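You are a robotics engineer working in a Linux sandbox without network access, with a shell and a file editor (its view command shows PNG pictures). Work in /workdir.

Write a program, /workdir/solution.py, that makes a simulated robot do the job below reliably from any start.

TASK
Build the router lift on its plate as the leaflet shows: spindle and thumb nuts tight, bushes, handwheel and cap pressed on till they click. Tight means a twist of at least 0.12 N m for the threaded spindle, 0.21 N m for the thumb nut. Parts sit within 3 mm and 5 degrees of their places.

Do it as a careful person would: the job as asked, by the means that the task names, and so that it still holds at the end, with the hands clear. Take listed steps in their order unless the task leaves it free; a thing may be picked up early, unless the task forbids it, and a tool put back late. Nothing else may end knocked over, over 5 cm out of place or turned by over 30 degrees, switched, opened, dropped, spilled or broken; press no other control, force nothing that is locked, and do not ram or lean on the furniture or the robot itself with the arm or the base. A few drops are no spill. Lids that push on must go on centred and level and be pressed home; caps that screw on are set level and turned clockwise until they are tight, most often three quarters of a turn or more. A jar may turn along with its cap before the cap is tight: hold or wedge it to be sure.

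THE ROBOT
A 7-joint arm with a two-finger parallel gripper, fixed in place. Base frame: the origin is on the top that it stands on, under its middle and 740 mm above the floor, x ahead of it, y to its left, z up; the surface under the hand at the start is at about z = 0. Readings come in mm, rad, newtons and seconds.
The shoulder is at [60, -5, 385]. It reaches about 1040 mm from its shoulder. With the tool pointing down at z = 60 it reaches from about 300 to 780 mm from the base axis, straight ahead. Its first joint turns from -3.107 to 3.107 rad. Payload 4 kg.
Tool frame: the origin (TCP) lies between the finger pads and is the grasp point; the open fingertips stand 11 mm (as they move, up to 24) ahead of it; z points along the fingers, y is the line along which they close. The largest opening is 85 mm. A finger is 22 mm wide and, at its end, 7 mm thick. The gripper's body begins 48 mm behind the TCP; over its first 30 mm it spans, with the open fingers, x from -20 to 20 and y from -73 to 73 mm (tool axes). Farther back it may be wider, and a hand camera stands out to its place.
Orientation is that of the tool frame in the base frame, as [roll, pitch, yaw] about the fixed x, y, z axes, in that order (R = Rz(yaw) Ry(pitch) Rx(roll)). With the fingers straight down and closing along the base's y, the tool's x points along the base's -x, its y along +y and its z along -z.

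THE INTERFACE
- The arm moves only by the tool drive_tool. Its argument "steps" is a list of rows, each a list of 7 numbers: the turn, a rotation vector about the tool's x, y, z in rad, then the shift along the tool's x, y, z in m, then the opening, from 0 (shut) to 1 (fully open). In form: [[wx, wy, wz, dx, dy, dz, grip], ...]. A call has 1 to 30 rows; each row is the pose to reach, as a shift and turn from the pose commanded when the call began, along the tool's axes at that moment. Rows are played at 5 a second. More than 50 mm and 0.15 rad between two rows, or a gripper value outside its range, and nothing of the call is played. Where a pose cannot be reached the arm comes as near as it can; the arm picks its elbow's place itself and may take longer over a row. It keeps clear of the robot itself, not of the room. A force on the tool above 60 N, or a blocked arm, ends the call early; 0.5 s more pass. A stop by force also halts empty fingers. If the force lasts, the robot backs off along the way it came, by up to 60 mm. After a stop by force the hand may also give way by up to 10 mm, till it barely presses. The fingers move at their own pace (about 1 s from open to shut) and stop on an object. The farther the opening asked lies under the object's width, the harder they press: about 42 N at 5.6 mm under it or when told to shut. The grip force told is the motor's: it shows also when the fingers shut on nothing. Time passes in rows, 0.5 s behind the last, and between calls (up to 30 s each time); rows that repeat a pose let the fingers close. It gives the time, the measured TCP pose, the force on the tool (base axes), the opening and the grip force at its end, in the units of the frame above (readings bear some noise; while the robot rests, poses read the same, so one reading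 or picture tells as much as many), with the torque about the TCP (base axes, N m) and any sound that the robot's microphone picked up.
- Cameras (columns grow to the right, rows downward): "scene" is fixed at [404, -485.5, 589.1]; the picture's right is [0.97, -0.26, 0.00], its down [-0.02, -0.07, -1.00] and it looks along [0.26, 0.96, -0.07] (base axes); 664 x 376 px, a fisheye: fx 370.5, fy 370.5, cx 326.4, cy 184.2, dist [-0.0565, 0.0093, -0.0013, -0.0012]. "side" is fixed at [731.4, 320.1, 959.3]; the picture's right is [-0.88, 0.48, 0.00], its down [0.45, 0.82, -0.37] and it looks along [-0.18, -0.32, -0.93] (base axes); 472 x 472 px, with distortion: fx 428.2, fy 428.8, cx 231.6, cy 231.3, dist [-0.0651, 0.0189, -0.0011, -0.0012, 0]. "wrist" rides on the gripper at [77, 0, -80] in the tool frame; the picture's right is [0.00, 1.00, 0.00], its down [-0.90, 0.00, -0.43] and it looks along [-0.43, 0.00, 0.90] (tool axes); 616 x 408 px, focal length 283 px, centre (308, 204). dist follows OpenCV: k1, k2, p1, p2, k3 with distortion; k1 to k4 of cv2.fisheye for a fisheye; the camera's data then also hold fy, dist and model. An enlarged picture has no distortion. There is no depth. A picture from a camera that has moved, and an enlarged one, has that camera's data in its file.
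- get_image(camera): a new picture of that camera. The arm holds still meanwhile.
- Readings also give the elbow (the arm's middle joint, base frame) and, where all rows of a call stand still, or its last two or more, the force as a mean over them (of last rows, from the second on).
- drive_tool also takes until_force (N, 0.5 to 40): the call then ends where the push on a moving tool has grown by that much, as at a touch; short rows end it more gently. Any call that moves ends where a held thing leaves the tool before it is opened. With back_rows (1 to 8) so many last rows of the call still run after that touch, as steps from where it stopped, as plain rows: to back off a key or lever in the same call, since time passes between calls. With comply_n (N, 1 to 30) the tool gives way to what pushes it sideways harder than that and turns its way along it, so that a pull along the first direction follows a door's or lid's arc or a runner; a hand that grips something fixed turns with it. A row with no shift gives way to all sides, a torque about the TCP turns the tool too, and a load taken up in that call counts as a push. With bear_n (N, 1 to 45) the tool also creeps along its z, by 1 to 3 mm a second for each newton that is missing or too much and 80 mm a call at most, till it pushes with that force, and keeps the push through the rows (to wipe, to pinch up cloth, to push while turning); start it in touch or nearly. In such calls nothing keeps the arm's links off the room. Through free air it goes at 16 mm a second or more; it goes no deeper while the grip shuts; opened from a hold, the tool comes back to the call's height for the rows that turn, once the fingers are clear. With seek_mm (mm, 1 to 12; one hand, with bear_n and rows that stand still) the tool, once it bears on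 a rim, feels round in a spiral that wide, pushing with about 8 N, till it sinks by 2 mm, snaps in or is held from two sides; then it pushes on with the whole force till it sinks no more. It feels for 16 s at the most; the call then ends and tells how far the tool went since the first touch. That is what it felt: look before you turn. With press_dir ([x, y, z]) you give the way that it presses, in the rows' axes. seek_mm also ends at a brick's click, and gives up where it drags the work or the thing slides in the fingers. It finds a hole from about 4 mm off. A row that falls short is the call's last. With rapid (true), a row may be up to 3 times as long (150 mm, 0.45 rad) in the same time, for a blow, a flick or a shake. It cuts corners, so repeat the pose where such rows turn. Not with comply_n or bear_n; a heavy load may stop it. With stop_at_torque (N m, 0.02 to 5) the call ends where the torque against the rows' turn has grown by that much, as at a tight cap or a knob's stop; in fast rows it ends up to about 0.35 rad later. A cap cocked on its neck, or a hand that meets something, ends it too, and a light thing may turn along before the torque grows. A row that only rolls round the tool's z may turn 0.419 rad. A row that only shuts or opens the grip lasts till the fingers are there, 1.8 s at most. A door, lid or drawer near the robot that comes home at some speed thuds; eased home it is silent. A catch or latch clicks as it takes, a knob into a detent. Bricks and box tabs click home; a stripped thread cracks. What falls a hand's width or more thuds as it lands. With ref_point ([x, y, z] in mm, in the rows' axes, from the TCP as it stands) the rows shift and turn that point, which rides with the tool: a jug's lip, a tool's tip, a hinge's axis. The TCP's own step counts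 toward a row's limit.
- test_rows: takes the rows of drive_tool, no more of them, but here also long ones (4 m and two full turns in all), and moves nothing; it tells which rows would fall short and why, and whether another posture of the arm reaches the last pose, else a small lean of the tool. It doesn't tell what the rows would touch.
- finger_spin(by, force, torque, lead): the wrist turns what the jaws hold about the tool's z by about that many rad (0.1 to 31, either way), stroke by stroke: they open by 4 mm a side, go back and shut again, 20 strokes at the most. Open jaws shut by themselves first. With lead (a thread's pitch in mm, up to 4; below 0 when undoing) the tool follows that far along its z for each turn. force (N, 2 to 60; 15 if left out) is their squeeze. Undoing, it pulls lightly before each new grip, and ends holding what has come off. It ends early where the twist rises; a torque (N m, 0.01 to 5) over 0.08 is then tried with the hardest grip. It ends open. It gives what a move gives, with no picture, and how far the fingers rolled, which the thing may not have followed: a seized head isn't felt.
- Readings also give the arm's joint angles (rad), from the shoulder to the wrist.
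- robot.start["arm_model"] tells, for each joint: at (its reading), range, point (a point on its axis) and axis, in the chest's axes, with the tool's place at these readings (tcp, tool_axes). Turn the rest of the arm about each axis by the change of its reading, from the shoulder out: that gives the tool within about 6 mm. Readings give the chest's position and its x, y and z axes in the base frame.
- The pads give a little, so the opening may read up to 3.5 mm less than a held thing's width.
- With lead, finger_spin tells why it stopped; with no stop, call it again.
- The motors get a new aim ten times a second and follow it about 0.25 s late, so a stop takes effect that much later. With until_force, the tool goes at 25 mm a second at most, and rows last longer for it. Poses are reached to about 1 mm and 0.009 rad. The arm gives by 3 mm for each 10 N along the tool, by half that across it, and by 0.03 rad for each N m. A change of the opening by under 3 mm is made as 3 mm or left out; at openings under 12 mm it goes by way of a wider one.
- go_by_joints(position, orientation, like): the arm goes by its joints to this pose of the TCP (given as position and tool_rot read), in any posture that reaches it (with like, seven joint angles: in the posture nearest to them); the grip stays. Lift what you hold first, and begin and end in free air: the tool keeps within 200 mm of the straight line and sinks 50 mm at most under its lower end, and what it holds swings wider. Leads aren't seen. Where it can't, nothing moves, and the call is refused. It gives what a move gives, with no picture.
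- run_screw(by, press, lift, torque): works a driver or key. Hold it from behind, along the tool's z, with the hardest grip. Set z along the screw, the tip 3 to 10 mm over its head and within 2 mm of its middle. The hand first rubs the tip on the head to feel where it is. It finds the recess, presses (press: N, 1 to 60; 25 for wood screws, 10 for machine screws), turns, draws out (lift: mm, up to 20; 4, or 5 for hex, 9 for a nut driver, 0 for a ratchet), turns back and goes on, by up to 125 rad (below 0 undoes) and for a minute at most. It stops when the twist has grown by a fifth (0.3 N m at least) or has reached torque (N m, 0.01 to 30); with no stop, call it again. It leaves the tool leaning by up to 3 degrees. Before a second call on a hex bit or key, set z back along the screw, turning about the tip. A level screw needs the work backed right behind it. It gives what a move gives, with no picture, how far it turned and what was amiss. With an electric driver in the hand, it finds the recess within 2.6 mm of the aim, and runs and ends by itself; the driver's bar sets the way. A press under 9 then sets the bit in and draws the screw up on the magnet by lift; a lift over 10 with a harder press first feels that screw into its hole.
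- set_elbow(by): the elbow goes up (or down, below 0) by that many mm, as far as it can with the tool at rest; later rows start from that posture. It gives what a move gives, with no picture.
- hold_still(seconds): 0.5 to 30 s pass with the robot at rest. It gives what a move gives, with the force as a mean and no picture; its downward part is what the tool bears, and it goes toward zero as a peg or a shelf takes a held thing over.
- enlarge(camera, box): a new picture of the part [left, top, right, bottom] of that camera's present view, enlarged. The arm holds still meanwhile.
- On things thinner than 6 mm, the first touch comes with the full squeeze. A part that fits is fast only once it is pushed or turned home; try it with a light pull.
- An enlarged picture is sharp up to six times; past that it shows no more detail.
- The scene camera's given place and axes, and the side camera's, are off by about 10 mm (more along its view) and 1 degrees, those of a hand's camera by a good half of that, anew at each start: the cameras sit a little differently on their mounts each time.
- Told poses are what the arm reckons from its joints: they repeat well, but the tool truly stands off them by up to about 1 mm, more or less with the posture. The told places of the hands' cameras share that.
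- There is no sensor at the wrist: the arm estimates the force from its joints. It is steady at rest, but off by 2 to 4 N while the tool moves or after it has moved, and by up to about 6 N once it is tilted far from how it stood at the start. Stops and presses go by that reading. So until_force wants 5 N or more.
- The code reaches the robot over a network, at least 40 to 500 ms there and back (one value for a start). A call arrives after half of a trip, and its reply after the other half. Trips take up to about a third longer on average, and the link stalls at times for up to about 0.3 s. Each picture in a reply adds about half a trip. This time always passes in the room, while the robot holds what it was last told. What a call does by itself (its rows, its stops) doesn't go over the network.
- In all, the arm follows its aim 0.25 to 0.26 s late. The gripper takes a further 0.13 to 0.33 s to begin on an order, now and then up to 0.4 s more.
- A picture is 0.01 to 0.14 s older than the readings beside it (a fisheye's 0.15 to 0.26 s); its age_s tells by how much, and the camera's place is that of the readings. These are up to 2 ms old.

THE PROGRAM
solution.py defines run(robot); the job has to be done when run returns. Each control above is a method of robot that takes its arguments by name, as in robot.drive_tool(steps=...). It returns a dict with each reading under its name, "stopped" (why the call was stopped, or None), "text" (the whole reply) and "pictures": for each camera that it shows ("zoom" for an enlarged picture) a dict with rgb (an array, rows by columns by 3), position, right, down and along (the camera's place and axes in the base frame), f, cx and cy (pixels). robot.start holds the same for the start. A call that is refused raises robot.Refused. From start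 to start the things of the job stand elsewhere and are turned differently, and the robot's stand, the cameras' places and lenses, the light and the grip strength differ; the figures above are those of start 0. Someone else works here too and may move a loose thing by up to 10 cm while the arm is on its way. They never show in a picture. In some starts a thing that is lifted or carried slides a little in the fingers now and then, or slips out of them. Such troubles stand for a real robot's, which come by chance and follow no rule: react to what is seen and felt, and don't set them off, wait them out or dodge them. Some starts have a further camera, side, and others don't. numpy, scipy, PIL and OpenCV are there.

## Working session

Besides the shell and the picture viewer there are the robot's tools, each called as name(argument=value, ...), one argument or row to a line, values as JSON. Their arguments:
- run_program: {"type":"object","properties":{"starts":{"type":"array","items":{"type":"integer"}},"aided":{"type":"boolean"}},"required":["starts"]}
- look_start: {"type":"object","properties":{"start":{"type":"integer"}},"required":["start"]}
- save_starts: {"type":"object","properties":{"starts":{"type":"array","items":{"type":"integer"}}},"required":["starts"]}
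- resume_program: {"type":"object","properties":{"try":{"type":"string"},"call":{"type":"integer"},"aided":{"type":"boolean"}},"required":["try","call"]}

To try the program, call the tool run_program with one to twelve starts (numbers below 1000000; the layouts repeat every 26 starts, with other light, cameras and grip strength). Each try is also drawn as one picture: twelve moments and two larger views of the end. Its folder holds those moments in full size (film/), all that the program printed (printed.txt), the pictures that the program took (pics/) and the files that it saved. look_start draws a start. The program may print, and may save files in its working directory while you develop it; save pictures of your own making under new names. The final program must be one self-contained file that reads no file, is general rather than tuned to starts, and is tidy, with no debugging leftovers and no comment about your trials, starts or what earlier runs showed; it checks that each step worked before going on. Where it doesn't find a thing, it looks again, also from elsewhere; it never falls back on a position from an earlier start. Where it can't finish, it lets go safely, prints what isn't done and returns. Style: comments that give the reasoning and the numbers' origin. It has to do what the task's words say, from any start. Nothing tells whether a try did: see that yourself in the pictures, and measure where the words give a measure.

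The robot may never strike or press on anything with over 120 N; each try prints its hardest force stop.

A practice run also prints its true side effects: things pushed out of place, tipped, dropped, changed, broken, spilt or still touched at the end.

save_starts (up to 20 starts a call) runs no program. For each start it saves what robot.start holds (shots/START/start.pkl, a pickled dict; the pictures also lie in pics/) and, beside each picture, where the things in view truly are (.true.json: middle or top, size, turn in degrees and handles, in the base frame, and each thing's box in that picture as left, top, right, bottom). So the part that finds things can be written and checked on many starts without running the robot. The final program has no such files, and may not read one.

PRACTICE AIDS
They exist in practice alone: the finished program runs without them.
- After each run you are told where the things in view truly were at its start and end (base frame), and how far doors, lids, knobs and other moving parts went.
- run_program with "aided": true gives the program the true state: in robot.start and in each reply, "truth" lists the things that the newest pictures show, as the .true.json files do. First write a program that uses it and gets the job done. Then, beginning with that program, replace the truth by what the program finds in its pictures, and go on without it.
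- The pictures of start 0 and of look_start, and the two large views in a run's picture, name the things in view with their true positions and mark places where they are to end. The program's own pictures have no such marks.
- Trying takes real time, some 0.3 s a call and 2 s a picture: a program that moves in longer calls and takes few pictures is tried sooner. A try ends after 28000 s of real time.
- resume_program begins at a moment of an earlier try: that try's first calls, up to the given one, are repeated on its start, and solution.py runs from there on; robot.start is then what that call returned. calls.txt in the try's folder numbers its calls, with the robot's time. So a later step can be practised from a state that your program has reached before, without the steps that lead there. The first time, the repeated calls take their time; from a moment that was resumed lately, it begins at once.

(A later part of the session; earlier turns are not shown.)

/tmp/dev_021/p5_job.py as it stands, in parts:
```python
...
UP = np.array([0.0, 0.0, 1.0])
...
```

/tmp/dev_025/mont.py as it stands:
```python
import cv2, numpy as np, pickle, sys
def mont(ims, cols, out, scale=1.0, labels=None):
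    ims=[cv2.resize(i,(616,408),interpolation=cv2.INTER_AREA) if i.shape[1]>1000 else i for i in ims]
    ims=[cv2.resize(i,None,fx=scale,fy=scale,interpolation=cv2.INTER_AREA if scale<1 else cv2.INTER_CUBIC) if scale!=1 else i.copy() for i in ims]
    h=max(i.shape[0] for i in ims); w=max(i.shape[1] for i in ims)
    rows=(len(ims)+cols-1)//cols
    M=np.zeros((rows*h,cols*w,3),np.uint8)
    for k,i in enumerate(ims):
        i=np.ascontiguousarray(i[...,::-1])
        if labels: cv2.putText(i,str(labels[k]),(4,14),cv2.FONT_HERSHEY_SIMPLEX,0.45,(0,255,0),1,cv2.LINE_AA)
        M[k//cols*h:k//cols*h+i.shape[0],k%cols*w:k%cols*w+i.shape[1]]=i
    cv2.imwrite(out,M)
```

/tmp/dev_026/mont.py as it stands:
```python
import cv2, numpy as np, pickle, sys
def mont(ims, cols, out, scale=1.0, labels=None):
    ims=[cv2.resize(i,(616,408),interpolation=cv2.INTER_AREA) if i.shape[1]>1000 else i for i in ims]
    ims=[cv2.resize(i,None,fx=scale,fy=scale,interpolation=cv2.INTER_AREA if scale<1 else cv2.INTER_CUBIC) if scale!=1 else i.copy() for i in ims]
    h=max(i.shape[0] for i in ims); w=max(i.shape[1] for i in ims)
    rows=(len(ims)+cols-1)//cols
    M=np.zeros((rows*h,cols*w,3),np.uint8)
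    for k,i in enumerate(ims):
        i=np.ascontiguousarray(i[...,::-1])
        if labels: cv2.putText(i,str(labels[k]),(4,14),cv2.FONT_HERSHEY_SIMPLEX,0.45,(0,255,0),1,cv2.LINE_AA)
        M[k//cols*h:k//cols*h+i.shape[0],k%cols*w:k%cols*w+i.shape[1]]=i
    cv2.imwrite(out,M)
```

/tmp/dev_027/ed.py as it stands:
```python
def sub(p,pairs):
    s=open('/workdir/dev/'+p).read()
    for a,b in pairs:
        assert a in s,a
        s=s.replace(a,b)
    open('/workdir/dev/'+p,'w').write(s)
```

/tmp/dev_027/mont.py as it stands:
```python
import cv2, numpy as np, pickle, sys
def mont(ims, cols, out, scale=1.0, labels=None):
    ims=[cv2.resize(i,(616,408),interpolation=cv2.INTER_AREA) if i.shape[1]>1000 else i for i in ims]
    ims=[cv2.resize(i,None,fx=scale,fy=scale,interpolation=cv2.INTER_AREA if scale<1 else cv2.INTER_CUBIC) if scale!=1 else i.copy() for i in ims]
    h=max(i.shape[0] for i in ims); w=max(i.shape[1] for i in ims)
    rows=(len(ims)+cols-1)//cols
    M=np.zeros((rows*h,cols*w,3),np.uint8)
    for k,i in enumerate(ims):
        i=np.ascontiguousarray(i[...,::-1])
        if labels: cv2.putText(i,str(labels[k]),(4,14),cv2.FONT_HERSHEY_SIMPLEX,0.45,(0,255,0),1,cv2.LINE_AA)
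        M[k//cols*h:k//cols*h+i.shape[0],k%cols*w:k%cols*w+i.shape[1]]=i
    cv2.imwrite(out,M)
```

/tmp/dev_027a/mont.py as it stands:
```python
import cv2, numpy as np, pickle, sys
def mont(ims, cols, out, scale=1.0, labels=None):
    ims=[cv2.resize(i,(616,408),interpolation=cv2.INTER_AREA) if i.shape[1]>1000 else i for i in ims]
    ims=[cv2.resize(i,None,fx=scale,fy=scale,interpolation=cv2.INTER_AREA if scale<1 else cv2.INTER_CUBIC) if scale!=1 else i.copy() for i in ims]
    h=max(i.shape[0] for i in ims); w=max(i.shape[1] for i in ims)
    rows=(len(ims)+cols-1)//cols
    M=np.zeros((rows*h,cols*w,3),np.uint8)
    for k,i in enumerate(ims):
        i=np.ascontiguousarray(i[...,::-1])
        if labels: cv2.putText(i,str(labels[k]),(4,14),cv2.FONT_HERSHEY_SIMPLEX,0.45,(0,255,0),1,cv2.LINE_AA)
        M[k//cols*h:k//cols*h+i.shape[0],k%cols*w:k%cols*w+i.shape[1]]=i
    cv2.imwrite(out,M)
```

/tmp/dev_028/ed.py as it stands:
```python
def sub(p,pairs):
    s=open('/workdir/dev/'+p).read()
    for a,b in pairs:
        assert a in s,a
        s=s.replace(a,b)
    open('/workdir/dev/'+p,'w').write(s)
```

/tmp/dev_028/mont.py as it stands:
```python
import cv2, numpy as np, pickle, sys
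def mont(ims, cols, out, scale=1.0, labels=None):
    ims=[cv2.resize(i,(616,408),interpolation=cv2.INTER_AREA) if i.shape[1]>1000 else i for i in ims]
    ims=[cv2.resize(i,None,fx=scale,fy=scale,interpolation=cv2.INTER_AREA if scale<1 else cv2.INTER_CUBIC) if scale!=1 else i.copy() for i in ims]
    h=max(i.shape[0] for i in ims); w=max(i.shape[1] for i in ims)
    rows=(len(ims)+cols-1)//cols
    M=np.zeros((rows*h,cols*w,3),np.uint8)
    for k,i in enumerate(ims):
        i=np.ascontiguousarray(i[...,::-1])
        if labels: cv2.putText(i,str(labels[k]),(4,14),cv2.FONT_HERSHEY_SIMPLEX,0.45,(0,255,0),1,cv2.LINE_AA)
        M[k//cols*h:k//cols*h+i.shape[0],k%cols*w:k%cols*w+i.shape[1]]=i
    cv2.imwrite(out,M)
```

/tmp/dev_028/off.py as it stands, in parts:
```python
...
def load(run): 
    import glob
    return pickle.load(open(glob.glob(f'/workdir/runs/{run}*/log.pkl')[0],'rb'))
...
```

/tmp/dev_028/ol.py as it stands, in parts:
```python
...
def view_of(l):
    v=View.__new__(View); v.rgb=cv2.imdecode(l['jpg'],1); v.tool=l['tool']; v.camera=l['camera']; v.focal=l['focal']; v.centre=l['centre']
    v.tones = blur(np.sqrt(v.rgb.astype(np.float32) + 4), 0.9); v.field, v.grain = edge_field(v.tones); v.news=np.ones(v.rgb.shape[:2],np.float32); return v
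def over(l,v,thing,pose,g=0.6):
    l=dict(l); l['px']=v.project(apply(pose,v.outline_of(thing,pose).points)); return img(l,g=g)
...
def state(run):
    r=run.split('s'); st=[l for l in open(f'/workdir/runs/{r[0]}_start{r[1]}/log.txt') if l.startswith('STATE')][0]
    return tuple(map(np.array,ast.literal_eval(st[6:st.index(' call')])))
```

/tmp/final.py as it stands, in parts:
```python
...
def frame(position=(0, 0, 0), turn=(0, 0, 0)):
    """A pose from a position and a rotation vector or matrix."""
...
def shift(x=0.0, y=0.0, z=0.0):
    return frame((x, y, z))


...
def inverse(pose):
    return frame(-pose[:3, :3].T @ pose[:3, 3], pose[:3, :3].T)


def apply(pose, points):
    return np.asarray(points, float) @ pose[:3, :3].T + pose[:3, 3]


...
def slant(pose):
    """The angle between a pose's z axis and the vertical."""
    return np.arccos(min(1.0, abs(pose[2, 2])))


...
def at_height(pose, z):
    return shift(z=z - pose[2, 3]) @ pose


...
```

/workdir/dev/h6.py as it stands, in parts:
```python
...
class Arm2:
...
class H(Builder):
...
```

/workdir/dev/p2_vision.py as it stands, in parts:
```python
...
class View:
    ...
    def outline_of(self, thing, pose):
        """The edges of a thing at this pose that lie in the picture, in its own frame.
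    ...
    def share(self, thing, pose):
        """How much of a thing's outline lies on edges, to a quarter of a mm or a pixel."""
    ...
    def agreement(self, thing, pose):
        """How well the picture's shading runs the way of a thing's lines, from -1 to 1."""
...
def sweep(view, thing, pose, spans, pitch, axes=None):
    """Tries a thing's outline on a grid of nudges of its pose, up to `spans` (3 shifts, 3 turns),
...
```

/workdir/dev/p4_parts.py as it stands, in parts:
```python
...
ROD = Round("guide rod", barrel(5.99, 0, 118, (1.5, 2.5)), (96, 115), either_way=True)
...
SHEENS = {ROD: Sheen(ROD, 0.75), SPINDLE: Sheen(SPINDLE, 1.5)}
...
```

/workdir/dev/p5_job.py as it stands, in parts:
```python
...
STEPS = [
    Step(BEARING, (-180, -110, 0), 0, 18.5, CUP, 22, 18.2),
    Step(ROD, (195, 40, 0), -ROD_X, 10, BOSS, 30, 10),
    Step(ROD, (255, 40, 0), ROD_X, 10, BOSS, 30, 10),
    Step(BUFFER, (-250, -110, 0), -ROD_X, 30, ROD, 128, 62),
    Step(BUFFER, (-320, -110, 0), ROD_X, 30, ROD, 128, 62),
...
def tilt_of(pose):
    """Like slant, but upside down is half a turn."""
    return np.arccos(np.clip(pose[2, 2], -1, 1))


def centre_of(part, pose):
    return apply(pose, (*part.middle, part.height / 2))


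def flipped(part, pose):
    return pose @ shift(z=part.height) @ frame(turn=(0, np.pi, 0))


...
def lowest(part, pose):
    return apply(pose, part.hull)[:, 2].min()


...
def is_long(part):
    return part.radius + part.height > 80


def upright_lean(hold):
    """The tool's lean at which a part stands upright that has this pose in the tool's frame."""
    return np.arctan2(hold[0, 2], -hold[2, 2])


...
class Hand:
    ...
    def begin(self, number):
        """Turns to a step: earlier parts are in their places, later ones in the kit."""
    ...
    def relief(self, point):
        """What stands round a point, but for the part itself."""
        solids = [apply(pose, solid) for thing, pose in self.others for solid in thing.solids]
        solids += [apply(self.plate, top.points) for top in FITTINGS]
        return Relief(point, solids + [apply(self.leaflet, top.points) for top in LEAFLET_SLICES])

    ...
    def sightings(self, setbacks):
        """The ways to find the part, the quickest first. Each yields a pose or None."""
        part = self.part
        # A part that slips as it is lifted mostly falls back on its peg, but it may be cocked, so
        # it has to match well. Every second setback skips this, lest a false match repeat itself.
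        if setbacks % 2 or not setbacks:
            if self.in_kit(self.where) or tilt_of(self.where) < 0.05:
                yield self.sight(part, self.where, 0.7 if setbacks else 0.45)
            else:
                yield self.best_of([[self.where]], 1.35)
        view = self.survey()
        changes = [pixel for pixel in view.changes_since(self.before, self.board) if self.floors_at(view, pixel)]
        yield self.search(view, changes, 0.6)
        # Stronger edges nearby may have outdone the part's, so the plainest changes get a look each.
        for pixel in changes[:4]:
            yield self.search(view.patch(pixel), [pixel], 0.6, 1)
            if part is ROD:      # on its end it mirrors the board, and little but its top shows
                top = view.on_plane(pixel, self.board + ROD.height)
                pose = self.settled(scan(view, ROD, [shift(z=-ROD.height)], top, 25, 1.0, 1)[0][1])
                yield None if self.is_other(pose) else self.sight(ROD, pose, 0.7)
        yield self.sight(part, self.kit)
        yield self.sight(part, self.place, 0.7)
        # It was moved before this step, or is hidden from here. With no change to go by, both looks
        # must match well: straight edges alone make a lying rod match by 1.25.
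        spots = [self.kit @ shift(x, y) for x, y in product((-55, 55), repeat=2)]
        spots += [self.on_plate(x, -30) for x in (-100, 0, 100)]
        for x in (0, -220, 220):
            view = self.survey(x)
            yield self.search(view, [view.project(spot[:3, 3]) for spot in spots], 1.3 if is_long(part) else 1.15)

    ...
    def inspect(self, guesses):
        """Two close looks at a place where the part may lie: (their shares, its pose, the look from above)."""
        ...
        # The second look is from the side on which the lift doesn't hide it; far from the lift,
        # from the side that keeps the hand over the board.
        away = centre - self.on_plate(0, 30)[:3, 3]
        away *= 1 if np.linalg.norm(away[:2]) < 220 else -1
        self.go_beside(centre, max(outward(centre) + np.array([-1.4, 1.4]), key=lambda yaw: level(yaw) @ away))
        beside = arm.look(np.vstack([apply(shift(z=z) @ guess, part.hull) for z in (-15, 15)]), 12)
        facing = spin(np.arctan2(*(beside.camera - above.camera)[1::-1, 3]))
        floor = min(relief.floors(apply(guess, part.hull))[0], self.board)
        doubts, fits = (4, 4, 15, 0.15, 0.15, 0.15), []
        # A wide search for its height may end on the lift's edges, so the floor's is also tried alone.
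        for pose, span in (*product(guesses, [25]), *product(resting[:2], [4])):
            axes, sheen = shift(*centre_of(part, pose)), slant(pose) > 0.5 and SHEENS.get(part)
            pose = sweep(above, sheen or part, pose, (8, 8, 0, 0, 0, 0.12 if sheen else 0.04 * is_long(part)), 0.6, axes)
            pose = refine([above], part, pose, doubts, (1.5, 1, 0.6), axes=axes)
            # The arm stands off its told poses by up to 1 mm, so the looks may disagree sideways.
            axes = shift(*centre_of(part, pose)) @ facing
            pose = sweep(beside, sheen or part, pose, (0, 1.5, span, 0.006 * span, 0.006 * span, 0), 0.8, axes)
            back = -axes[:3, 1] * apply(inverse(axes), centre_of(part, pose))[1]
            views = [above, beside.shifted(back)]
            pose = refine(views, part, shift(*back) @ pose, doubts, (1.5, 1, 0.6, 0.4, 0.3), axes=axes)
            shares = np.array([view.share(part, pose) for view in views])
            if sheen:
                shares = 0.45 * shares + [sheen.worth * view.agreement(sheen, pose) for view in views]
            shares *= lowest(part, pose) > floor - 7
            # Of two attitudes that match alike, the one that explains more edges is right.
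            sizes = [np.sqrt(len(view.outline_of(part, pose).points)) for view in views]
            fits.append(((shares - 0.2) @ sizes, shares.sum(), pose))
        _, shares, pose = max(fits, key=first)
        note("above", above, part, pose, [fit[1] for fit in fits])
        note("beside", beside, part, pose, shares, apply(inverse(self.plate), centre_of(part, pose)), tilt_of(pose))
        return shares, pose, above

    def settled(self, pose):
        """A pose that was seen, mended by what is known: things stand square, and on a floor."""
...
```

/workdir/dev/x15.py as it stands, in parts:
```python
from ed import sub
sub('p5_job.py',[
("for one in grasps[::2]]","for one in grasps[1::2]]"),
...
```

```bash
cd /workdir/dev; rm -rf /tmp/dev_029; mkdir /tmp/dev_029; cp p*.py /tmp/dev_029/; cat > /tmp/e.py <<'EOF'
from ed import sub
sub('p5_job.py',[
("""        doubts, fits = (4, 4, 15, 0.15, 0.15, 0.15), []
        # A wide search for its height may end on the lift's edges, so the floor's is also tried alone.
        for pose, span in (*product(guesses, [25]), *product(resting[:2], [4])):
            axes, sheen = shift(*centre_of(part, pose)), slant(pose) > 0.5 and SHEENS.get(part)
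            pose = sweep(above, sheen or part, pose, (8, 8, 0, 0, 0, 0.12 if sheen else 0.04 * is_long(part)), 0.6, axes)
""","""        doubts, fits = (4, 4, 15, 0.15, 0.15, 0.15), []
        # A wide search for its height may end on the lift's edges, so the floor's is also tried alone.
        starts = [(pose, span, part, 0.04) for pose, span in (*product(guesses, [25]), *product(resting[:2], [4]))]
        starts += [(pose, span, SHEENS[part], 0.12) for pose, span, _, _ in starts if shows_sheen(part, pose)]
        for pose, span, lines, turn in starts:
            axes, sheen = shift(*centre_of(part, pose)), shows_sheen(part, pose) and SHEENS[part]
            pose = sweep(above, lines, pose, (8, 8, 0, 0, 0, turn * is_long(part)), 0.6, axes)
"""),
("sweep(beside, sheen or part, pose,","sweep(beside, lines, pose,"),
("""def upright_lean(hold):""","""def shows_sheen(part, pose):
    return part in SHEENS and slant(pose) > 0.5


def upright_lean(hold):"""),
])
EOF
PYTHONPATH=. python3 /tmp/e.py; cat h6.py; cat h6m.py; (time python3 h6.py 0 > /tmp/h60.txt) 2>&1 | grep real & (time python3 h6.py 1 > /tmp/h61.txt) 2>&1 | grep real; wait; cat /tmp/h60.txt /tmp/h61.txt
```

```text
exec(open('ol.py').read())
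import re,time,pickle,sys
cv2.setNumThreads(1)
def note(*a): pass
class BOTH:
    def __init__(s,*t): s.t=t
    def seen_from(s,eye): return join(t.seen_from(eye) for t in s.t)
class Arm2:
    clicked=False
    def look(s,*a): return s.views.pop(0)
class H(Builder):
    def survey(self,x=0): return None
    def go_above(self,*a): pass
    def go_beside(self,*a): pass
def leaflet_in(v,plate): return LEAF
C=[('029s130',2,46,44),('029s130',2,54,None),('029s130',2,67,None),('029s130',2,84,None),('029s138',8,110,108),('029s138',8,126,None),('027s107',2,86,None),('029s134',8,117,None),('029s135',8,119,None),('029s133',8,110,None),('029s130',2,174,None),('026s87',1,29,None),('029s139',8,138,None),('027s114',8,129,None),('027s107',2,78,None),('027s105',1,32,None)]
out=[]
for r,k,i,g in C[int(sys.argv[1])::2]:
    L=load(r); plate,_=state(r); LEAF=[l for l in L if l['tag']=='leaflet'][0]['pose']; a=Arm2(); b=H(a,plate); b.begin(k); va,vb=view_of(L[i-1]),view_of(L[i]); a.views=[va,vb]; t=time.time()
    sh,p,_=b.inspect([L[g or i]['pose']]); print(r,i,b.part.name,'was',np.round(L[i]['values'][0],2),L[i]['values'][1].round(),round(L[i]['values'][2],2),'now',round(sh,2),apply(inverse(plate),centre_of(b.part,p)).round(),round(tilt_of(p),2),round(time.time()-t),flush=True)
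    out+=[(over(L[i-1],va,b.part,p),f'{r} {i}'),(over(L[i],vb,b.part,p),f'{sh:.2f}')]
pickle.dump(out,open(f'/workdir/tmp/o{sys.argv[1]}.pkl','wb'))
import pickle; from mont import mont
o=sum((pickle.load(open(f'/workdir/tmp/o{i}.pkl','rb')) for i in (0,1)),[]); mont([x[0] for x in o],8,'/workdir/tmp/m.png',0.37,[x[1] for x in o])
real	1m33.902s
real	1m37.992s
029s130 46 guide rod was 0.9 [ 39. 132. -15.] 1.57 now 1.46 [ 37. 129. -12.] 1.55 10
029s130 67 guide rod was 0.97 [ 39. 134.  -4.] 1.39 now 1.55 [ 37. 129. -11.] 1.57 9
029s138 110 threaded spindle was 0.59 [46. 45. 26.] 1.24 now 0.67 [54. 32. 60.] 2.17 16
027s107 86 guide rod was 1.37 [ 29. -48.  27.] 1.36 now 1.34 [ 29. -48.  27.] 1.78 8
029s135 119 threaded spindle was 0.75 [ 72. 159.  -7.] 1.61 now 1.42 [ 72. 154. -11.] 1.57 15
029s130 174 guide rod was 1.26 [  -2. -216.    4.] 1.58 now 1.39 [  -3. -216.   12.] 1.45 11
029s139 138 threaded spindle was 0.76 [   0. -214.    3.] 1.52 now 1.49 [   0. -215.    1.] 1.54 17
027s107 78 guide rod was 1.46 [ 6. 41. 10.] 1.57 now 1.27 [18. 46.  3.] 1.57 8
029s130 54 guide rod was 1.06 [ 38. 132.  -3.] 1.76 now 1.54 [ 37. 129. -11.] 1.49 10
029s130 84 guide rod was 0.97 [ 13. 114. -15.] 1.53 now 1.63 [ 16. 113. -12.] 1.56 8
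029s138 126 threaded spindle was 0.69 [53. 29. 49.] 1.25 now 0.55 [49. 36.  8.] 1.53 16
029s134 117 threaded spindle was 0.72 [-50. 122. -12.] 1.61 now 1.25 [-49. 123. -12.] 1.58 15
029s133 110 threaded spindle was 0.84 [ 66. -72.  32.] 2.0 now 1.62 [ 66. -72.  32.] 2.01 17
026s87 29 guide rod was 1.51 [27. -1. 17.] 1.58 now 1.49 [27. -1. 17.] 1.58 7
027s114 129 threaded spindle was 0.96 [ 41.  86. -14.] 1.55 now 1.43 [ 42.  87. -15.] 1.56 16
027s105 32 guide rod was 1.87 [-48.  11.  89.] 0.0 now 1.84 [-48.  11.  89.] 0.0 7
```

```bash
cd /workdir/dev; cat > /tmp/h.py <<'EOF'
import re
src=open('h6.py').read().split("C=[")[0]
exec(src)
import builtins
r,k,i='029s130',2,174
L=load(r); plate,_=state(r); LEAF=[l for l in L if l['tag']=='leaflet'][0]['pose']; a=Arm2(); b=H(a,plate); b.begin(k); va,vb=view_of(L[i-1]),view_of(L[i]); a.views=[va,vb]
sh,p,_=b.inspect([L[i]['pose']])
for q in (p,L[i]['pose']):
    print(apply(inverse(plate),centre_of(b.part,q)).round(1),tilt_of(q),[round(v.share(b.part,q),2) for v in (va,vb)],[round(v.agreement(SHEENS[ROD],q),2) for v in (va,vb)])
from mont import mont
o=[over(L[i-1],va,b.part,p),over(L[i],vb,b.part,p),over(L[i-1],va,b.part,L[i]['pose']),over(L[i],vb,b.part,L[i]['pose'])]
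mont(o,2,'/workdir/tmp/m.png',1.0,['now','now','was','was'])
EOF
PYTHONPATH=. python3 /tmp/h.py
```

```text
Traceback (most recent call last):
  File "/tmp/h.py", line 3, in <module>
    exec(src)
    ~~~~^^^^^
  File "<string>", line 1, in <module>
  File "<string>", line 3, in <module>
  File "<string>", line 16, in <module>
ModuleNotFoundError: No module named 'cv2'
```

View /workdir/tmp/m.png

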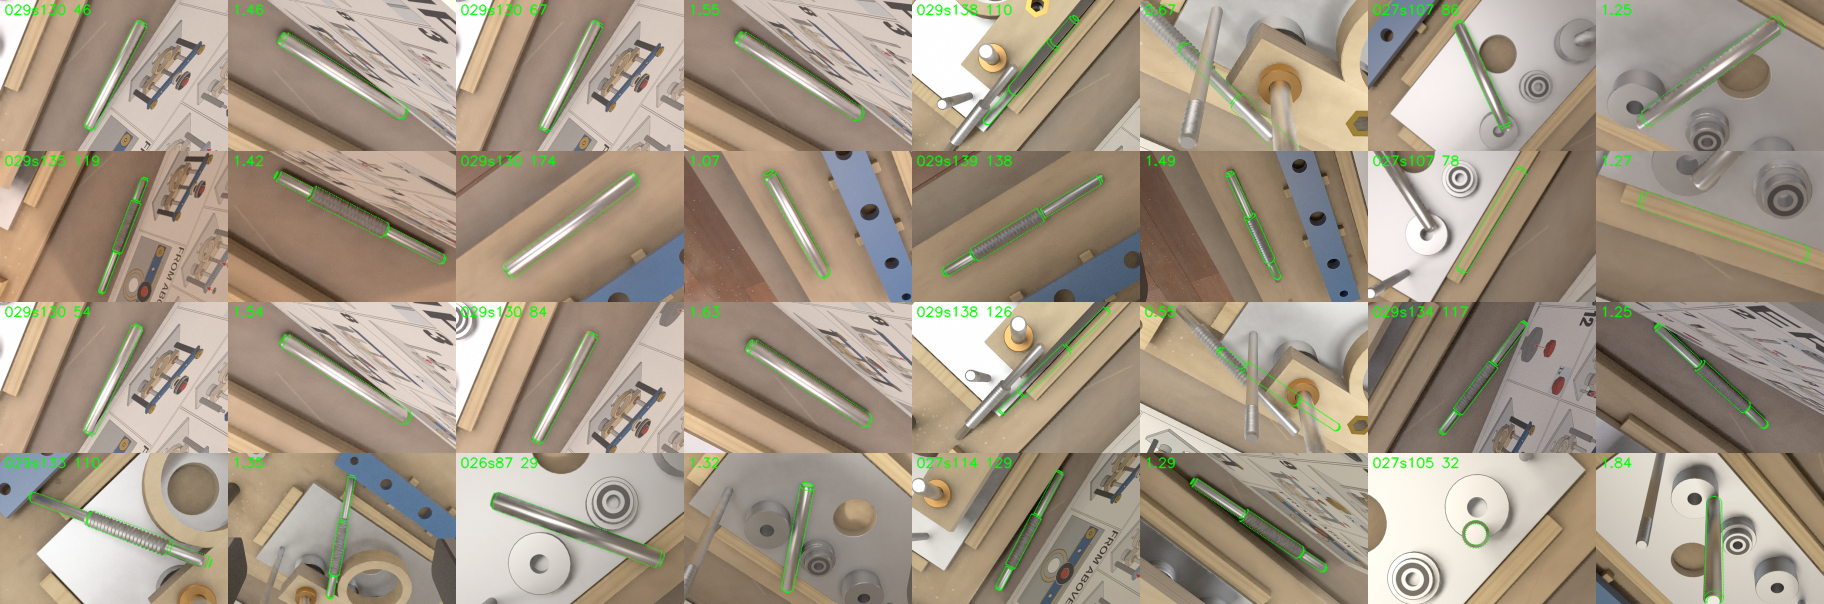

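```bash
cd /workdir/dev; cp /tmp/h.py h9.py; python3 h9.py
```

```text
[  -2.8 -216.2   12.1] 1.4486502669824355 [0.71, 0.12] [0.63, 0.63]
[  -2.2 -216.2    4.5] 1.5805459990865587 [0.64, 0.24] [0.64, 0.39]
```

View /workdir/tmp/m.png

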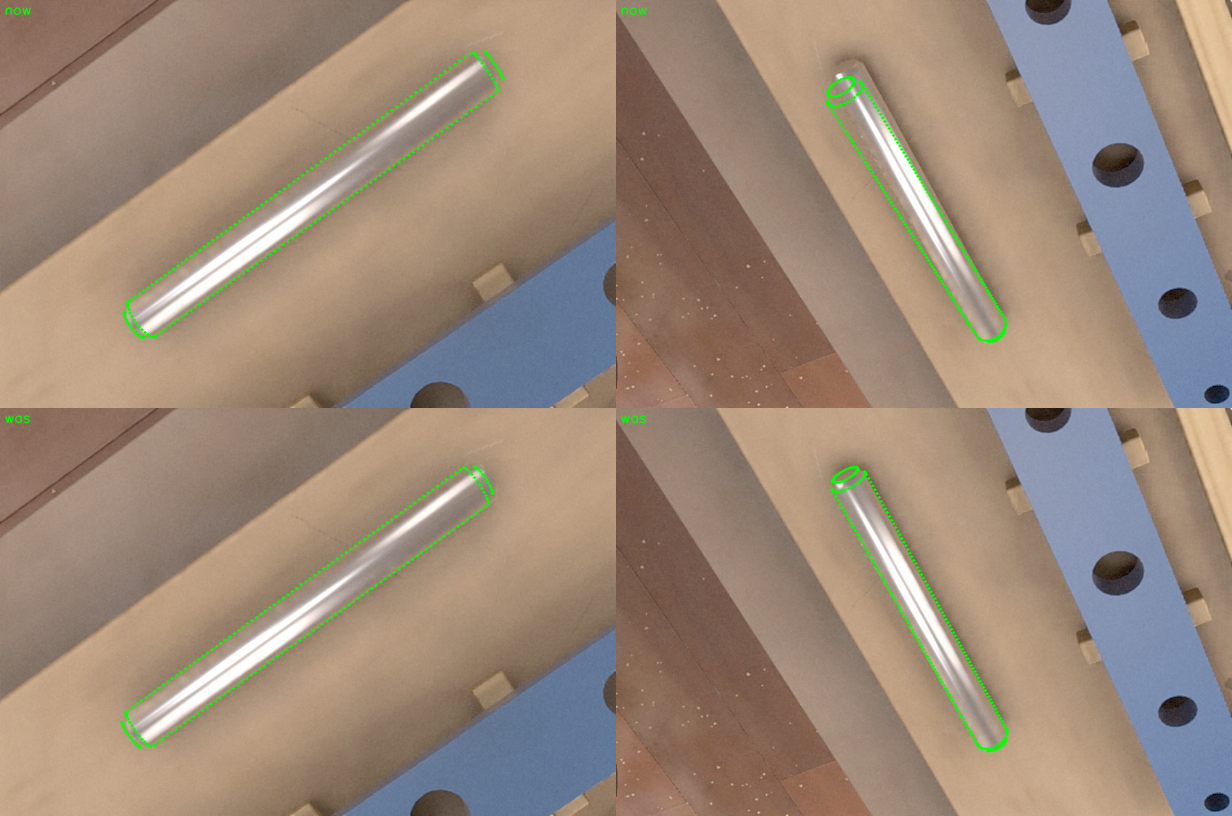

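```bash
cd /workdir/dev; cat > /tmp/e.py <<'EOF'
from ed import sub
sub('p5_job.py',[
("""            shares = np.array([view.share(part, pose) for view in views])
            if sheen:
                shares = 0.45 * shares + [sheen.worth * view.agreement(sheen, pose) for view in views]
            shares *= lowest(part, pose) > floor - 7
            # Of two attitudes that match alike, the one that explains more edges is right.
            sizes = [np.sqrt(len(view.outline_of(part, pose).points)) for view in views]
            fits.append(((shares - 0.2) @ sizes, shares.sum(), pose))
""","""            shares = edges = np.array([view.share(part, pose) for view in views])
            if sheen:
                shares = 0.45 * edges + [sheen.worth * view.agreement(sheen, pose) for view in views]
            # The sheen tells the part, the edges its exact pose; and of two attitudes that match
            # alike, the one that explains more edges is right.
            sizes = [np.sqrt(len(view.outline_of(part, pose).points)) for view in views]
            possible = lowest(part, pose) > floor - 7
            fits.append((possible * ((2 * shares + edges) / 3 - 0.2) @ sizes, possible * shares.sum(), pose))
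"""),
])
EOF
PYTHONPATH=. python3 /tmp/e.py; python3 h6.py 0 > /tmp/h60.txt & python3 h6.py 1 > /tmp/h61.txt; wait; cat /tmp/h60.txt /tmp/h61.txt
```

```text
029s130 46 guide rod was 0.9 [ 39. 132. -15.] 1.57 now 1.4 [ 36. 130. -10.] 1.54 9
029s130 67 guide rod was 0.97 [ 39. 134.  -4.] 1.39 now 1.55 [ 37. 129. -11.] 1.57 9
029s138 110 threaded spindle was 0.59 [46. 45. 26.] 1.24 now 0.67 [54. 32. 60.] 2.17 15
027s107 86 guide rod was 1.37 [ 29. -48.  27.] 1.36 now 1.34 [ 29. -48.  27.] 1.78 7
029s135 119 threaded spindle was 0.75 [ 72. 159.  -7.] 1.61 now 1.42 [ 72. 154. -11.] 1.57 14
029s130 174 guide rod was 1.26 [  -2. -216.    4.] 1.58 now 1.39 [  -3. -216.   12.] 1.45 10
029s139 138 threaded spindle was 0.76 [   0. -214.    3.] 1.52 now 1.49 [   0. -215.    1.] 1.54 16
027s107 78 guide rod was 1.46 [ 6. 41. 10.] 1.57 now 1.27 [18. 46.  3.] 1.57 8
029s130 54 guide rod was 1.06 [ 38. 132.  -3.] 1.76 now 1.54 [ 37. 129. -11.] 1.49 9
029s130 84 guide rod was 0.97 [ 13. 114. -15.] 1.53 now 1.63 [ 16. 113. -12.] 1.56 8
029s138 126 threaded spindle was 0.69 [53. 29. 49.] 1.25 now 0.55 [49. 36.  8.] 1.53 16
029s134 117 threaded spindle was 0.72 [-50. 122. -12.] 1.61 now 1.25 [-49. 123. -12.] 1.58 14
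029s133 110 threaded spindle was 0.84 [ 66. -72.  32.] 2.0 now 1.62 [ 66. -72.  32.] 2.01 16
026s87 29 guide rod was 1.51 [27. -1. 17.] 1.58 now 1.49 [27. -1. 17.] 1.58 7
027s114 129 threaded spindle was 0.96 [ 41.  86. -14.] 1.55 now 1.43 [ 42.  87. -15.] 1.56 15
027s105 32 guide rod was 1.87 [-48.  11.  89.] 0.0 now 1.84 [-48.  11.  89.] 0.0 6
```

```bash
cd /workdir/dev; cat > /tmp/e.py <<'EOF'
from ed import sub
sub('p5_job.py',[
("""        part = self.part
        if part.either_way and pose[2, 2] < 0:
            pose = flipped(part, pose)
        if slant(pose) < 0.06 and part.height < 40:
            axes = shift(*centre_of(part, pose))
            pose = axes @ frame(turn=np.cross(pose[:3, 2], UP * np.sign(pose[2, 2]))) @ inverse(axes) @ pose
        floors = self.relief(pose[:3, 3]).floors(apply(pose, part.hull))
        above = lowest(part, pose) - floors
""","""        part, relief = self.part, self.relief(pose[:3, 3])
        if part.either_way and pose[2, 2] < 0:
            pose = flipped(part, pose)
        axes, under = shift(*centre_of(part, pose)), relief.floors(apply(pose, np.linspace(0 * UP, part.height * UP)))
        if slant(pose) < 0.06 and part.height < 40:
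            pose = axes @ frame(turn=np.cross(pose[:3, 2], UP * np.sign(pose[2, 2]))) @ inverse(axes) @ pose
        elif slant(pose) > 1.4 and part.height > 100 and len(under) == 1:      # nothing props it up
            pose = axes @ frame(turn=np.cross(UP, pose[:3, 2]) * pose[2, 2]) @ inverse(axes) @ pose
            pose = at_height(pose, under[0] + part.radius)
        above = lowest(part, pose) - relief.floors(apply(pose, part.hull))
"""),
])
EOF
PYTHONPATH=. python3 /tmp/e.py; cat > h10.py <<'EOF'
src=open('h6.py').read().split("C=[")[0]
exec(src)
import glob,os
for d in sorted(glob.glob('/workdir/runs/02[6-9]_start*')):
    r=os.path.basename(d).replace('_start','s')
    try: L=load(r); plate,_=state(r)
    except Exception as e: continue
    k=-1
    for i,l in enumerate(L):
        if l['tag']=='leaflet': k+=1; LEAF=l['pose']
        if l['tag']=='beside' and STEPS[k].part.height>100 and slant(l['pose'])>1.3 and l['values'][0]>0.6:
            b=H(Arm2(),plate); b.begin(k); q=b.settled(l['pose'])
            f=lambda p:(apply(inverse(plate),centre_of(b.part,p)).round(1),round(tilt_of(p),2))
            print(r,i,b.part.name,round(l['values'][0],2),*f(l['pose']),'->',*f(q),flush=True)
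EOF
timeout 400 python3 h10.py
```

```text
026s78 139 pillar tube 1.37 [155.7 -55.1  15.5] 1.46 -> [155.7 -55.1  15. ] 1.46
026s78 145 pillar tube 1.8 [  -0.2 -215.1    8.7] 1.57 -> [  -0.2 -215.1    9. ] 1.57
026s82 173 threaded spindle 0.67 [-0.8 42.6 47.9] 1.47 -> [-0.8 42.6 14. ] 1.57
026s83 41 guide rod 1.12 [236.1  29.6  21.3] 1.56 -> [236.1  29.6  31. ] 1.57
026s83 43 guide rod 1.04 [275.4  70.5   4.4] 1.56 -> [275.4  70.5   6. ] 1.57
026s83 45 guide rod 1.09 [236.4  29.7  23.6] 1.58 -> [236.4  29.7  31. ] 1.57
026s83 50 guide rod 0.99 [-20.9  42.7  48.1] 1.57 -> [-20.9  42.7  14. ] 1.57
026s83 52 guide rod 1.06 [ -5.5 -88.4 167.1] 1.59 -> [ -5.5 -88.4  16. ] 1.57
026s83 54 guide rod 1.02 [234.8  70.4  -2.2] 1.58 -> [234.8  70.4   6. ] 1.57
026s83 59 guide rod 0.82 [-23.9  42.6  42. ] 1.57 -> [-23.9  42.6  14. ] 1.57
026s83 61 guide rod 1.1 [  18.1 -107.6   37.1] 1.57 -> [  18.1 -107.6   14. ] 1.57
026s83 64 guide rod 1.03 [ 57.9 -88.  167.1] 1.58 -> [ 57.9 -88.   16. ] 1.57
026s83 66 guide rod 0.66 [ 63.8 -88.8 153. ] 1.57 -> [ 63.8 -88.8  16. ] 1.57
026s83 68 guide rod 1.23 [27.5 42.5 58.9] 1.57 -> [27.5 42.5 14. ] 1.57
026s87 29 guide rod 1.51 [27.5 -0.6 16.5] 1.58 -> [27.5 -0.6 16.3] 1.56
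026s89 142 pillar tube 0.85 [313.2  -7.7  12.4] 1.48 -> [313.2  -7.7   9. ] 1.57
027s105 30 guide rod 0.71 [190.5  70.   -0.1] 1.57 -> [190.5  70.    6. ] 1.57
027s107 43 guide rod 1.11 [  9.6  41.4 121.1] 1.68 -> [ 9.6 41.4 14. ] 1.57
027s107 45 guide rod 0.86 [-16.7  42.1  64.3] 1.55 -> [-16.7  42.1  14. ] 1.57
027s107 52 guide rod 0.9 [-30.2  41.1   8.9] 1.69 -> [-30.2  41.1  12.7] 1.45
027s107 54 guide rod 1.15 [ -21.6 -106.6   40. ] 1.57 -> [ -21.6 -106.6   14. ] 1.57
027s107 56 guide rod 1.13 [28.2 41.  10.3] 1.57 -> [28.2 41.  14. ] 1.57
027s107 59 guide rod 1.19 [-28.   42.8  49. ] 1.57 -> [-28.   42.8  14. ] 1.57
027s107 61 guide rod 1.12 [ -27.1 -106.7   38.9] 1.57 -> [ -27.1 -106.7   14. ] 1.57
027s107 63 guide rod 0.89 [176.1 147.3 -14.8] 1.57 -> [176.1 147.3   1. ] 1.57
027s107 66 guide rod 1.16 [  22.4 -106.4   39.3] 1.57 -> [  22.4 -106.4   14. ] 1.57
027s107 68 guide rod 1.37 [27.9 41.2 11.9] 1.57 -> [27.9 41.2 14. ] 1.57
027s107 73 guide rod 1.5 [28.3 41.1  9.7] 1.57 -> [28.3 41.1 14. ] 1.57
027s107 78 guide rod 1.46 [ 5.5 41.  10.1] 1.57 -> [ 5.5 41.  14. ] 1.57
027s107 83 guide rod 0.94 [-1.5 41.3  4.4] 1.57 -> [-1.5 41.3 14. ] 1.57
027s107 86 guide rod 1.37 [ 28.9 -47.7  26.5] 1.36 -> [ 28.9 -47.7  25.6] 1.36
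027s107 92 guide rod 1.12 [  -1.6 -215.3    6. ] 1.58 -> [  -1.6 -215.3    6. ] 1.57
027s107 95 guide rod 1.17 [  -3.4 -215.3    6.8] 1.54 -> [  -3.4 -215.3    6. ] 1.57
027s107 97 guide rod 1.24 [233.9  66.2  48.9] 1.55 -> [233.9  66.2   6. ] 1.57
027s107 99 guide rod 0.72 [235.5  68.5  41.9] 1.64 -> [235.5  68.5   6. ] 1.57
027s110 148 threaded spindle 0.71 [-16.9  45.8  12.4] 1.66 -> [-16.9  45.8  12.4] 1.66
027s110 162 threaded spindle 0.65 [-8.6 29.3  8.3] 1.51 -> [-8.6 29.3 16. ] 1.57
027s110 169 threaded spindle 0.66 [-6.1 30.4  8.2] 1.52 -> [-6.1 30.4 16. ] 1.57
027s113 153 pillar tube 1.75 [155.6  17.6  14.9] 1.69 -> [155.6  17.6  15.4] 1.45
027s113 159 pillar tube 1.62 [  -0.5 -215.3    8.6] 1.57 -> [  -0.5 -215.3    8.9] 1.57
027s114 123 threaded spindle 0.96 [ 42.4  86.7 -16.4] 1.55 -> [ 42.4  86.7 -12.5] 1.57
027s114 129 threaded spindle 0.96 [ 40.7  86.4 -13.8] 1.55 -> [ 40.7  86.4 -12.5] 1.57
027s114 136 threaded spindle 0.95 [ 40.5  87.7 -12. ] 1.6 -> [ 40.5  87.7 -12.5] 1.57
027s114 139 threaded spindle 0.88 [ 42.4  86.7 -16.2] 1.55 -> [ 42.4  86.7 -12.5] 1.57
027s114 141 threaded spindle 0.93 [ 41.5  87.9 -13.4] 1.61 -> [ 41.5  87.9 -12.5] 1.57
027s114 143 threaded spindle 0.61 [  1.8  81.3 -11.2] 1.72 -> [  1.8  81.3 -12.5] 1.57
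027s114 147 threaded spindle 0.9 [ 41.7  86.9 -13.9] 1.57 -> [ 41.7  86.9 -12.5] 1.57
027s114 149 threaded spindle 0.9 [ 41.5  87.8 -13.7] 1.61 -> [ 41.5  87.8 -12.5] 1.57
027s114 154 threaded spindle 0.87 [ 41.2  86.8 -13.6] 1.56 -> [ 41.2  86.8 -12.5] 1.57
027s114 157 threaded spindle 0.87 [ 40.6  87.1 -13.1] 1.57 -> [ 40.6  87.1 -12.5] 1.57
027s114 159 threaded spindle 0.77 [ 41.4  87.9 -14.3] 1.58 -> [ 41.4  87.9 -12.5] 1.57
027s114 165 threaded spindle 0.91 [ 42.5  86.8 -16.5] 1.55 -> [ 42.5  86.8 -12.5] 1.57
027s114 172 threaded spindle 0.87 [ 41.8  86.7 -14.7] 1.56 -> [ 41.8  86.7 -12.5] 1.57
027s114 188 threaded spindle 0.64 [290.9  69.5   5.6] 1.39 -> [290.9  69.5  16.7] 1.39
027s114 198 threaded spindle 0.67 [-12.   30.9  12.2] 1.55 -> [-12.   30.9  16. ] 1.57
029s130 46 guide rod 0.9 [ 38.8 132.4 -14.8] 1.57 -> [ 38.8 132.4 -13.4] 1.57
029s130 48 guide rod 1.08 [236.5  28.2  17.5] 1.56 -> [236.5  28.2  31. ] 1.57
029s130 50 guide rod 0.78 [294.4  67.3  31.9] 1.54 -> [294.4  67.3   6. ] 1.57
029s130 54 guide rod 1.06 [ 38.1 132.3  -3.4] 1.76 -> [ 38.1 132.3  -2.8] 1.38
029s130 56 guide rod 1.05 [237.7  28.4  24.5] 1.57 -> [237.7  28.4  31. ] 1.57
029s130 58 guide rod 0.98 [ 16.3 136.2 -13.6] 1.57 -> [ 16.3 136.2 -13.4] 1.57
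029s130 64 guide rod 0.98 [ 39.8 134.4 -13.6] 1.57 -> [ 39.8 134.4 -13.4] 1.57
029s130 67 guide rod 0.97 [ 39.3 134.1  -4.1] 1.39 -> [ 39.3 134.1  -3.6] 1.39
029s130 69 guide rod 1.04 [139.6 129.8 -12.4] 1.57 -> [139.6 129.8 -13.1] 1.57
029s130 71 guide rod 0.97 [  9.4 139.1 -11.8] 1.57 -> [  9.4 139.1 -13.4] 1.57
029s130 75 guide rod 0.95 [ 41.2 134.  -15.3] 1.57 -> [ 41.2 134.  -13.4] 1.57
029s130 77 guide rod 1.02 [134.2 159.7 -15.9] 1.57 -> [134.2 159.7  36. ] 1.57
029s130 79 guide rod 0.99 [ 29.  136.1 -10.6] 1.57 -> [ 29.  136.1 -13.4] 1.57
029s130 84 guide rod 0.97 [ 13.2 114.3 -14.5] 1.53 -> [ 13.2 114.3 -13.4] 1.57
029s130 87 guide rod 0.94 [133.2 160.8 -13.6] 1.54 -> [133.2 160.8  51. ] 1.57
029s130 89 guide rod 0.98 [ 14.8 114.1 -15.8] 1.53 -> [ 14.8 114.1 -13.4] 1.57
029s130 91 guide rod 1.04 [122.8 133.7 -12.7] 1.57 -> [122.8 133.7   1. ] 1.57
029s130 94 guide rod 0.97 [126.8 132.7 -13.3] 1.57 -> [126.8 132.7   1. ] 1.57
029s130 97 guide rod 1.01 [131.4 161.  -12.2] 1.57 -> [131.4 161.   51. ] 1.57
029s130 99 guide rod 0.99 [ 15. 114. -16.] 1.62 -> [ 15.  114.  -13.4] 1.57
029s130 101 guide rod 1.0 [124.3 133.2 -13.4] 1.57 -> [124.3 133.2   1. ] 1.57
029s130 105 guide rod 1.06 [140.5 130.3 -17.3] 1.57 -> [140.5 130.3 -13.3] 1.57
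029s130 107 guide rod 0.91 [ 14.9 114.1 -15.8] 1.61 -> [ 14.9 114.1 -13.4] 1.57
029s130 109 guide rod 0.9 [126.  133.2 -12.9] 1.57 -> [126.  133.2   1. ] 1.57
029s130 112 guide rod 1.06 [138.1 130.9 -14.3] 1.57 -> [138.1 130.9   1. ] 1.57
029s130 115 guide rod 1.08 [138.2 130.7 -14.8] 1.57 -> [138.2 130.7   1. ] 1.57
029s130 117 guide rod 0.99 [ 15.2 113.8 -16.4] 1.61 -> [ 15.2 113.8 -13.4] 1.57
029s130 119 guide rod 0.98 [124.3 133.2 -13.2] 1.57 -> [124.3 133.2   1. ] 1.57
029s130 123 guide rod 1.06 [129.1 132.3 -12.6] 1.57 -> [129.1 132.3   1. ] 1.57
029s130 125 guide rod 0.99 [ 14.7 114.2 -15.8] 1.61 -> [ 14.7 114.2 -13.4] 1.57
029s130 127 guide rod 1.0 [127.8 132.6 -13.3] 1.57 -> [127.8 132.6   1. ] 1.57
029s130 130 guide rod 0.85 [132.3 161.1 -14.8] 1.54 -> [132.3 161.1  51. ] 1.57
029s130 133 guide rod 1.08 [140.1 130.6 -16.1] 1.57 -> [140.1 130.6 -13.4] 1.57
029s130 135 guide rod 0.95 [ 14.1 114.1 -15.5] 1.61 -> [ 14.1 114.1 -13.4] 1.57
029s130 137 guide rod 0.98 [124.4 133.2 -13.6] 1.57 -> [124.4 133.2   1. ] 1.57
029s130 141 guide rod 1.08 [139.8 130.3 -13. ] 1.57 -> [139.8 130.3  -8.9] 1.57
029s130 143 guide rod 0.92 [ 13.2 114.1 -13.8] 1.54 -> [ 13.2 114.1 -13.4] 1.57
029s130 145 guide rod 1.0 [126.  132.9 -13.7] 1.57 -> [126.  132.9   1. ] 1.57
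029s130 148 guide rod 0.83 [140.3 130.5 -17. ] 1.57 -> [140.3 130.5  -8.9] 1.57
029s130 151 guide rod 1.09 [140.2 130.4 -16.1] 1.57 -> [140.2 130.4 -13.3] 1.57
029s130 153 guide rod 0.96 [ 13.5 114.2 -14.6] 1.53 -> [ 13.5 114.2 -13.4] 1.57
029s130 155 guide rod 1.04 [124.3 133.2 -13.7] 1.57 -> [124.3 133.2   1. ] 1.57
029s130 159 guide rod 1.02 [130.  161.3 -11.7] 1.57 -> [130.  161.3  51. ] 1.57
029s130 161 guide rod 0.97 [ 15.1 114.2 -15.7] 1.61 -> [ 15.1 114.2 -13.4] 1.57
029s130 163 guide rod 0.94 [125.9 132.9 -13.1] 1.57 -> [125.9 132.9   1. ] 1.57
029s130 169 guide rod 0.63 [  -2.1 -211.9    5.7] 1.55 -> [  -2.1 -211.9    6. ] 1.57
029s130 172 guide rod 0.96 [132.6 160.7 -12. ] 1.6 -> [132.6 160.7  37.8] 1.54
029s130 174 guide rod 1.26 [  -2.2 -216.2    4.5] 1.58 -> [  -2.2 -216.2    6. ] 1.57
029s130 176 guide rod 1.07 [124.1 133.4 -12.8] 1.57 -> [124.1 133.4   1. ] 1.57
029s133 112 threaded spindle 0.69 [ 57.6 -55.5  26.3] 1.44 -> [ 57.6 -55.5  26.3] 1.44
029s133 120 threaded spindle 0.89 [  -0.  -212.4    6.7] 1.55 -> [  -0.  -212.4    6. ] 1.57
029s133 123 threaded spindle 0.91 [   0.3 -212.8    4.9] 1.53 -> [   0.3 -212.8    6. ] 1.57
029s133 135 threaded spindle 0.89 [   2.3 -211.2    4.5] 1.54 -> [   2.3 -211.2    6. ] 1.57
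029s133 138 threaded spindle 0.85 [  -0.4 -211.     6. ] 1.54 -> [  -0.4 -211.     6. ] 1.57
029s133 148 threaded spindle 0.93 [  -0.1 -213.3    6. ] 1.54 -> [  -0.1 -213.3    6. ] 1.57
029s133 151 threaded spindle 0.83 [  -0.3 -213.1    4.7] 1.54 -> [  -0.3 -213.1    6. ] 1.57
029s133 161 threaded spindle 0.84 [  -0.6 -212.3    6.1] 1.55 -> [  -0.6 -212.3    6. ] 1.57
029s133 164 threaded spindle 0.9 [   0.4 -212.2    5.1] 1.53 -> [   0.4 -212.2    6. ] 1.57
029s133 168 threaded spindle 0.61 [260.8  30.   34.5] 1.39 -> [260.8  30.   41.7] 1.39
029s134 117 threaded spindle 0.72 [-50.2 121.8 -11.9] 1.61 -> [-50.2 121.8 -12.4] 1.57
029s134 123 threaded spindle 0.63 [  -0.7 -213.3    5.6] 1.63 -> [  -0.7 -213.3    6. ] 1.57
029s134 126 threaded spindle 0.68 [   0.9 -214.9    5.4] 1.57 -> [   0.9 -214.9    6. ] 1.57
029s134 128 threaded spindle 0.71 [   1.6 -212.3    2.2] 1.57 -> [   1.6 -212.3    6. ] 1.57
029s134 136 threaded spindle 0.67 [  -1.1 -215.     6.6] 1.55 -> [  -1.1 -215.     6. ] 1.57
029s134 139 threaded spindle 0.61 [  -1.1 -215.     6.9] 1.56 -> [  -1.1 -215.     6. ] 1.57
029s134 154 threaded spindle 0.64 [  -0.4 -215.5    6.3] 1.56 -> [  -0.4 -215.5    6. ] 1.57
029s134 157 threaded spindle 0.64 [  -0.9 -215.3    6.5] 1.55 -> [  -0.9 -215.3    6. ] 1.57
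029s134 161 threaded spindle 0.61 [  -0.3 -214.9    4.8] 1.54 -> [  -0.3 -214.9    6. ] 1.57
029s135 110 threaded spindle 0.85 [ 88.  162.7 -12.9] 1.57 -> [ 88.  162.7 -13.2] 1.57
029s135 119 threaded spindle 0.75 [ 71.7 158.8  -7.3] 1.61 -> [ 71.7 158.8 -13.2] 1.57
029s135 122 threaded spindle 0.83 [ 72.3 153.8 -14.6] 1.6 -> [ 72.3 153.8 -13.2] 1.57
029s135 129 threaded spindle 0.84 [ 63.6 153.8 -15.5] 1.57 -> [ 63.6 153.8 -13.2] 1.57
029s135 132 threaded spindle 0.77 [ 63.  153.6 -14.6] 1.6 -> [ 63.  153.6 -13.2] 1.57
029s135 139 threaded spindle 0.8 [ 55.8 142.6 -14.4] 1.6 -> [ 55.8 142.6 -13.2] 1.57
029s135 142 threaded spindle 0.76 [ 55.9 142.6 -13.8] 1.6 -> [ 55.9 142.6 -13.2] 1.57
029s135 150 threaded spindle 0.61 [   1.6 -215.8    1.4] 1.53 -> [   1.6 -215.8    6. ] 1.57
029s135 153 threaded spindle 0.63 [   2.1 -215.5    1.1] 1.54 -> [   2.1 -215.5    6. ] 1.57
029s136 114 threaded spindle 0.97 [ 67.5 107.9 -13.8] 1.6 -> [ 67.5 107.9 -12.9] 1.57
029s136 118 threaded spindle 0.62 [254.8  69.6  45. ] 1.56 -> [254.8  69.6   6. ] 1.57
029s136 124 threaded spindle 1.06 [  -0.1 -215.5    5.8] 1.58 -> [  -0.1 -215.5    6. ] 1.57
029s136 127 threaded spindle 0.96 [  -0.7 -215.     4.7] 1.54 -> [  -0.7 -215.     6. ] 1.57
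029s136 129 threaded spindle 0.6 [283.   71.3  37.4] 1.58 -> [283.   71.3   6. ] 1.57
029s138 134 threaded spindle 0.79 [-11.3  45.2  16.1] 1.55 -> [-11.3  45.2  14. ] 1.57
029s138 157 threaded spindle 0.75 [-20.9  41.4  88.3] 1.65 -> [-20.9  41.4  88.3] 1.65
029s138 159 threaded spindle 0.71 [272.9  71.6  17. ] 1.57 -> [272.9  71.6   6. ] 1.57
029s138 164 threaded spindle 0.8 [-31.3  42.4  90.8] 1.55 -> [-31.3  42.4  90.8] 1.55
029s138 166 threaded spindle 0.63 [-30.9  40.8  84.6] 1.65 -> [-30.9  40.8  84.6] 1.65
029s138 169 threaded spindle 0.61 [13.7 45.6 17.9] 1.41 -> [13.7 45.6 14.1] 1.57
029s139 125 threaded spindle 1.18 [148.4  38.8  26.8] 1.75 -> [148.4  38.8  26.3] 1.75
029s139 135 threaded spindle 0.76 [   0.1 -214.4    3.2] 1.53 -> [   0.1 -214.4    6. ] 1.57
029s139 138 threaded spindle 0.76 [   0.2 -214.3    3.3] 1.52 -> [   0.2 -214.3    6. ] 1.57
029s139 140 threaded spindle 0.83 [  -0.1 -214.6    3.7] 1.55 -> [  -0.1 -214.6    6. ] 1.57
029s139 148 threaded spindle 0.75 [  -1.6 -214.6    3.6] 1.55 -> [  -1.6 -214.6    6. ] 1.57
029s139 151 threaded spindle 0.68 [  -2.1 -214.7    4.4] 1.53 -> [  -2.1 -214.7    6. ] 1.57
029s139 155 threaded spindle 0.65 [225.4  68.1  57.7] 1.67 -> [225.4  68.1   6. ] 1.57
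029s139 197 pillar tube 1.7 [  -0.8 -213.4    8. ] 1.57 -> [  -0.8 -213.4    8.9] 1.57
029s139 205 pillar tube 1.73 [  16.2 -204.5    7.3] 1.56 -> [  16.2 -204.5    8.9] 1.57
029s140 118 threaded spindle 0.64 [260.2  28.7  21.2] 1.6 -> [260.2  28.7  31. ] 1.57
029s140 125 threaded spindle 0.7 [259.9  28.2  26.4] 1.52 -> [259.9  28.2  31. ] 1.57
029s142 110 threaded spindle 0.92 [209.5  46.8  33.3] 1.61 -> [209.5  46.8  32. ] 1.61
029s142 112 threaded spindle 0.61 [231.2  68.4  62.5] 1.68 -> [231.2  68.4   6. ] 1.57
029s142 120 threaded spindle 0.91 [   1.3 -214.5    5.6] 1.57 -> [   1.3 -214.5    6. ] 1.57
029s142 123 threaded spindle 1.05 [   1.2 -215.1    5.9] 1.57 -> [   1.2 -215.1    6. ] 1.57
029s142 125 threaded spindle 0.79 [-12.4  45.7  18.6] 1.56 -> [-12.4  45.7  13.9] 1.57
029s142 127 threaded spindle 0.66 [  28.1 -213.3    3.4] 1.56 -> [  28.1 -213.3    6. ] 1.57
```

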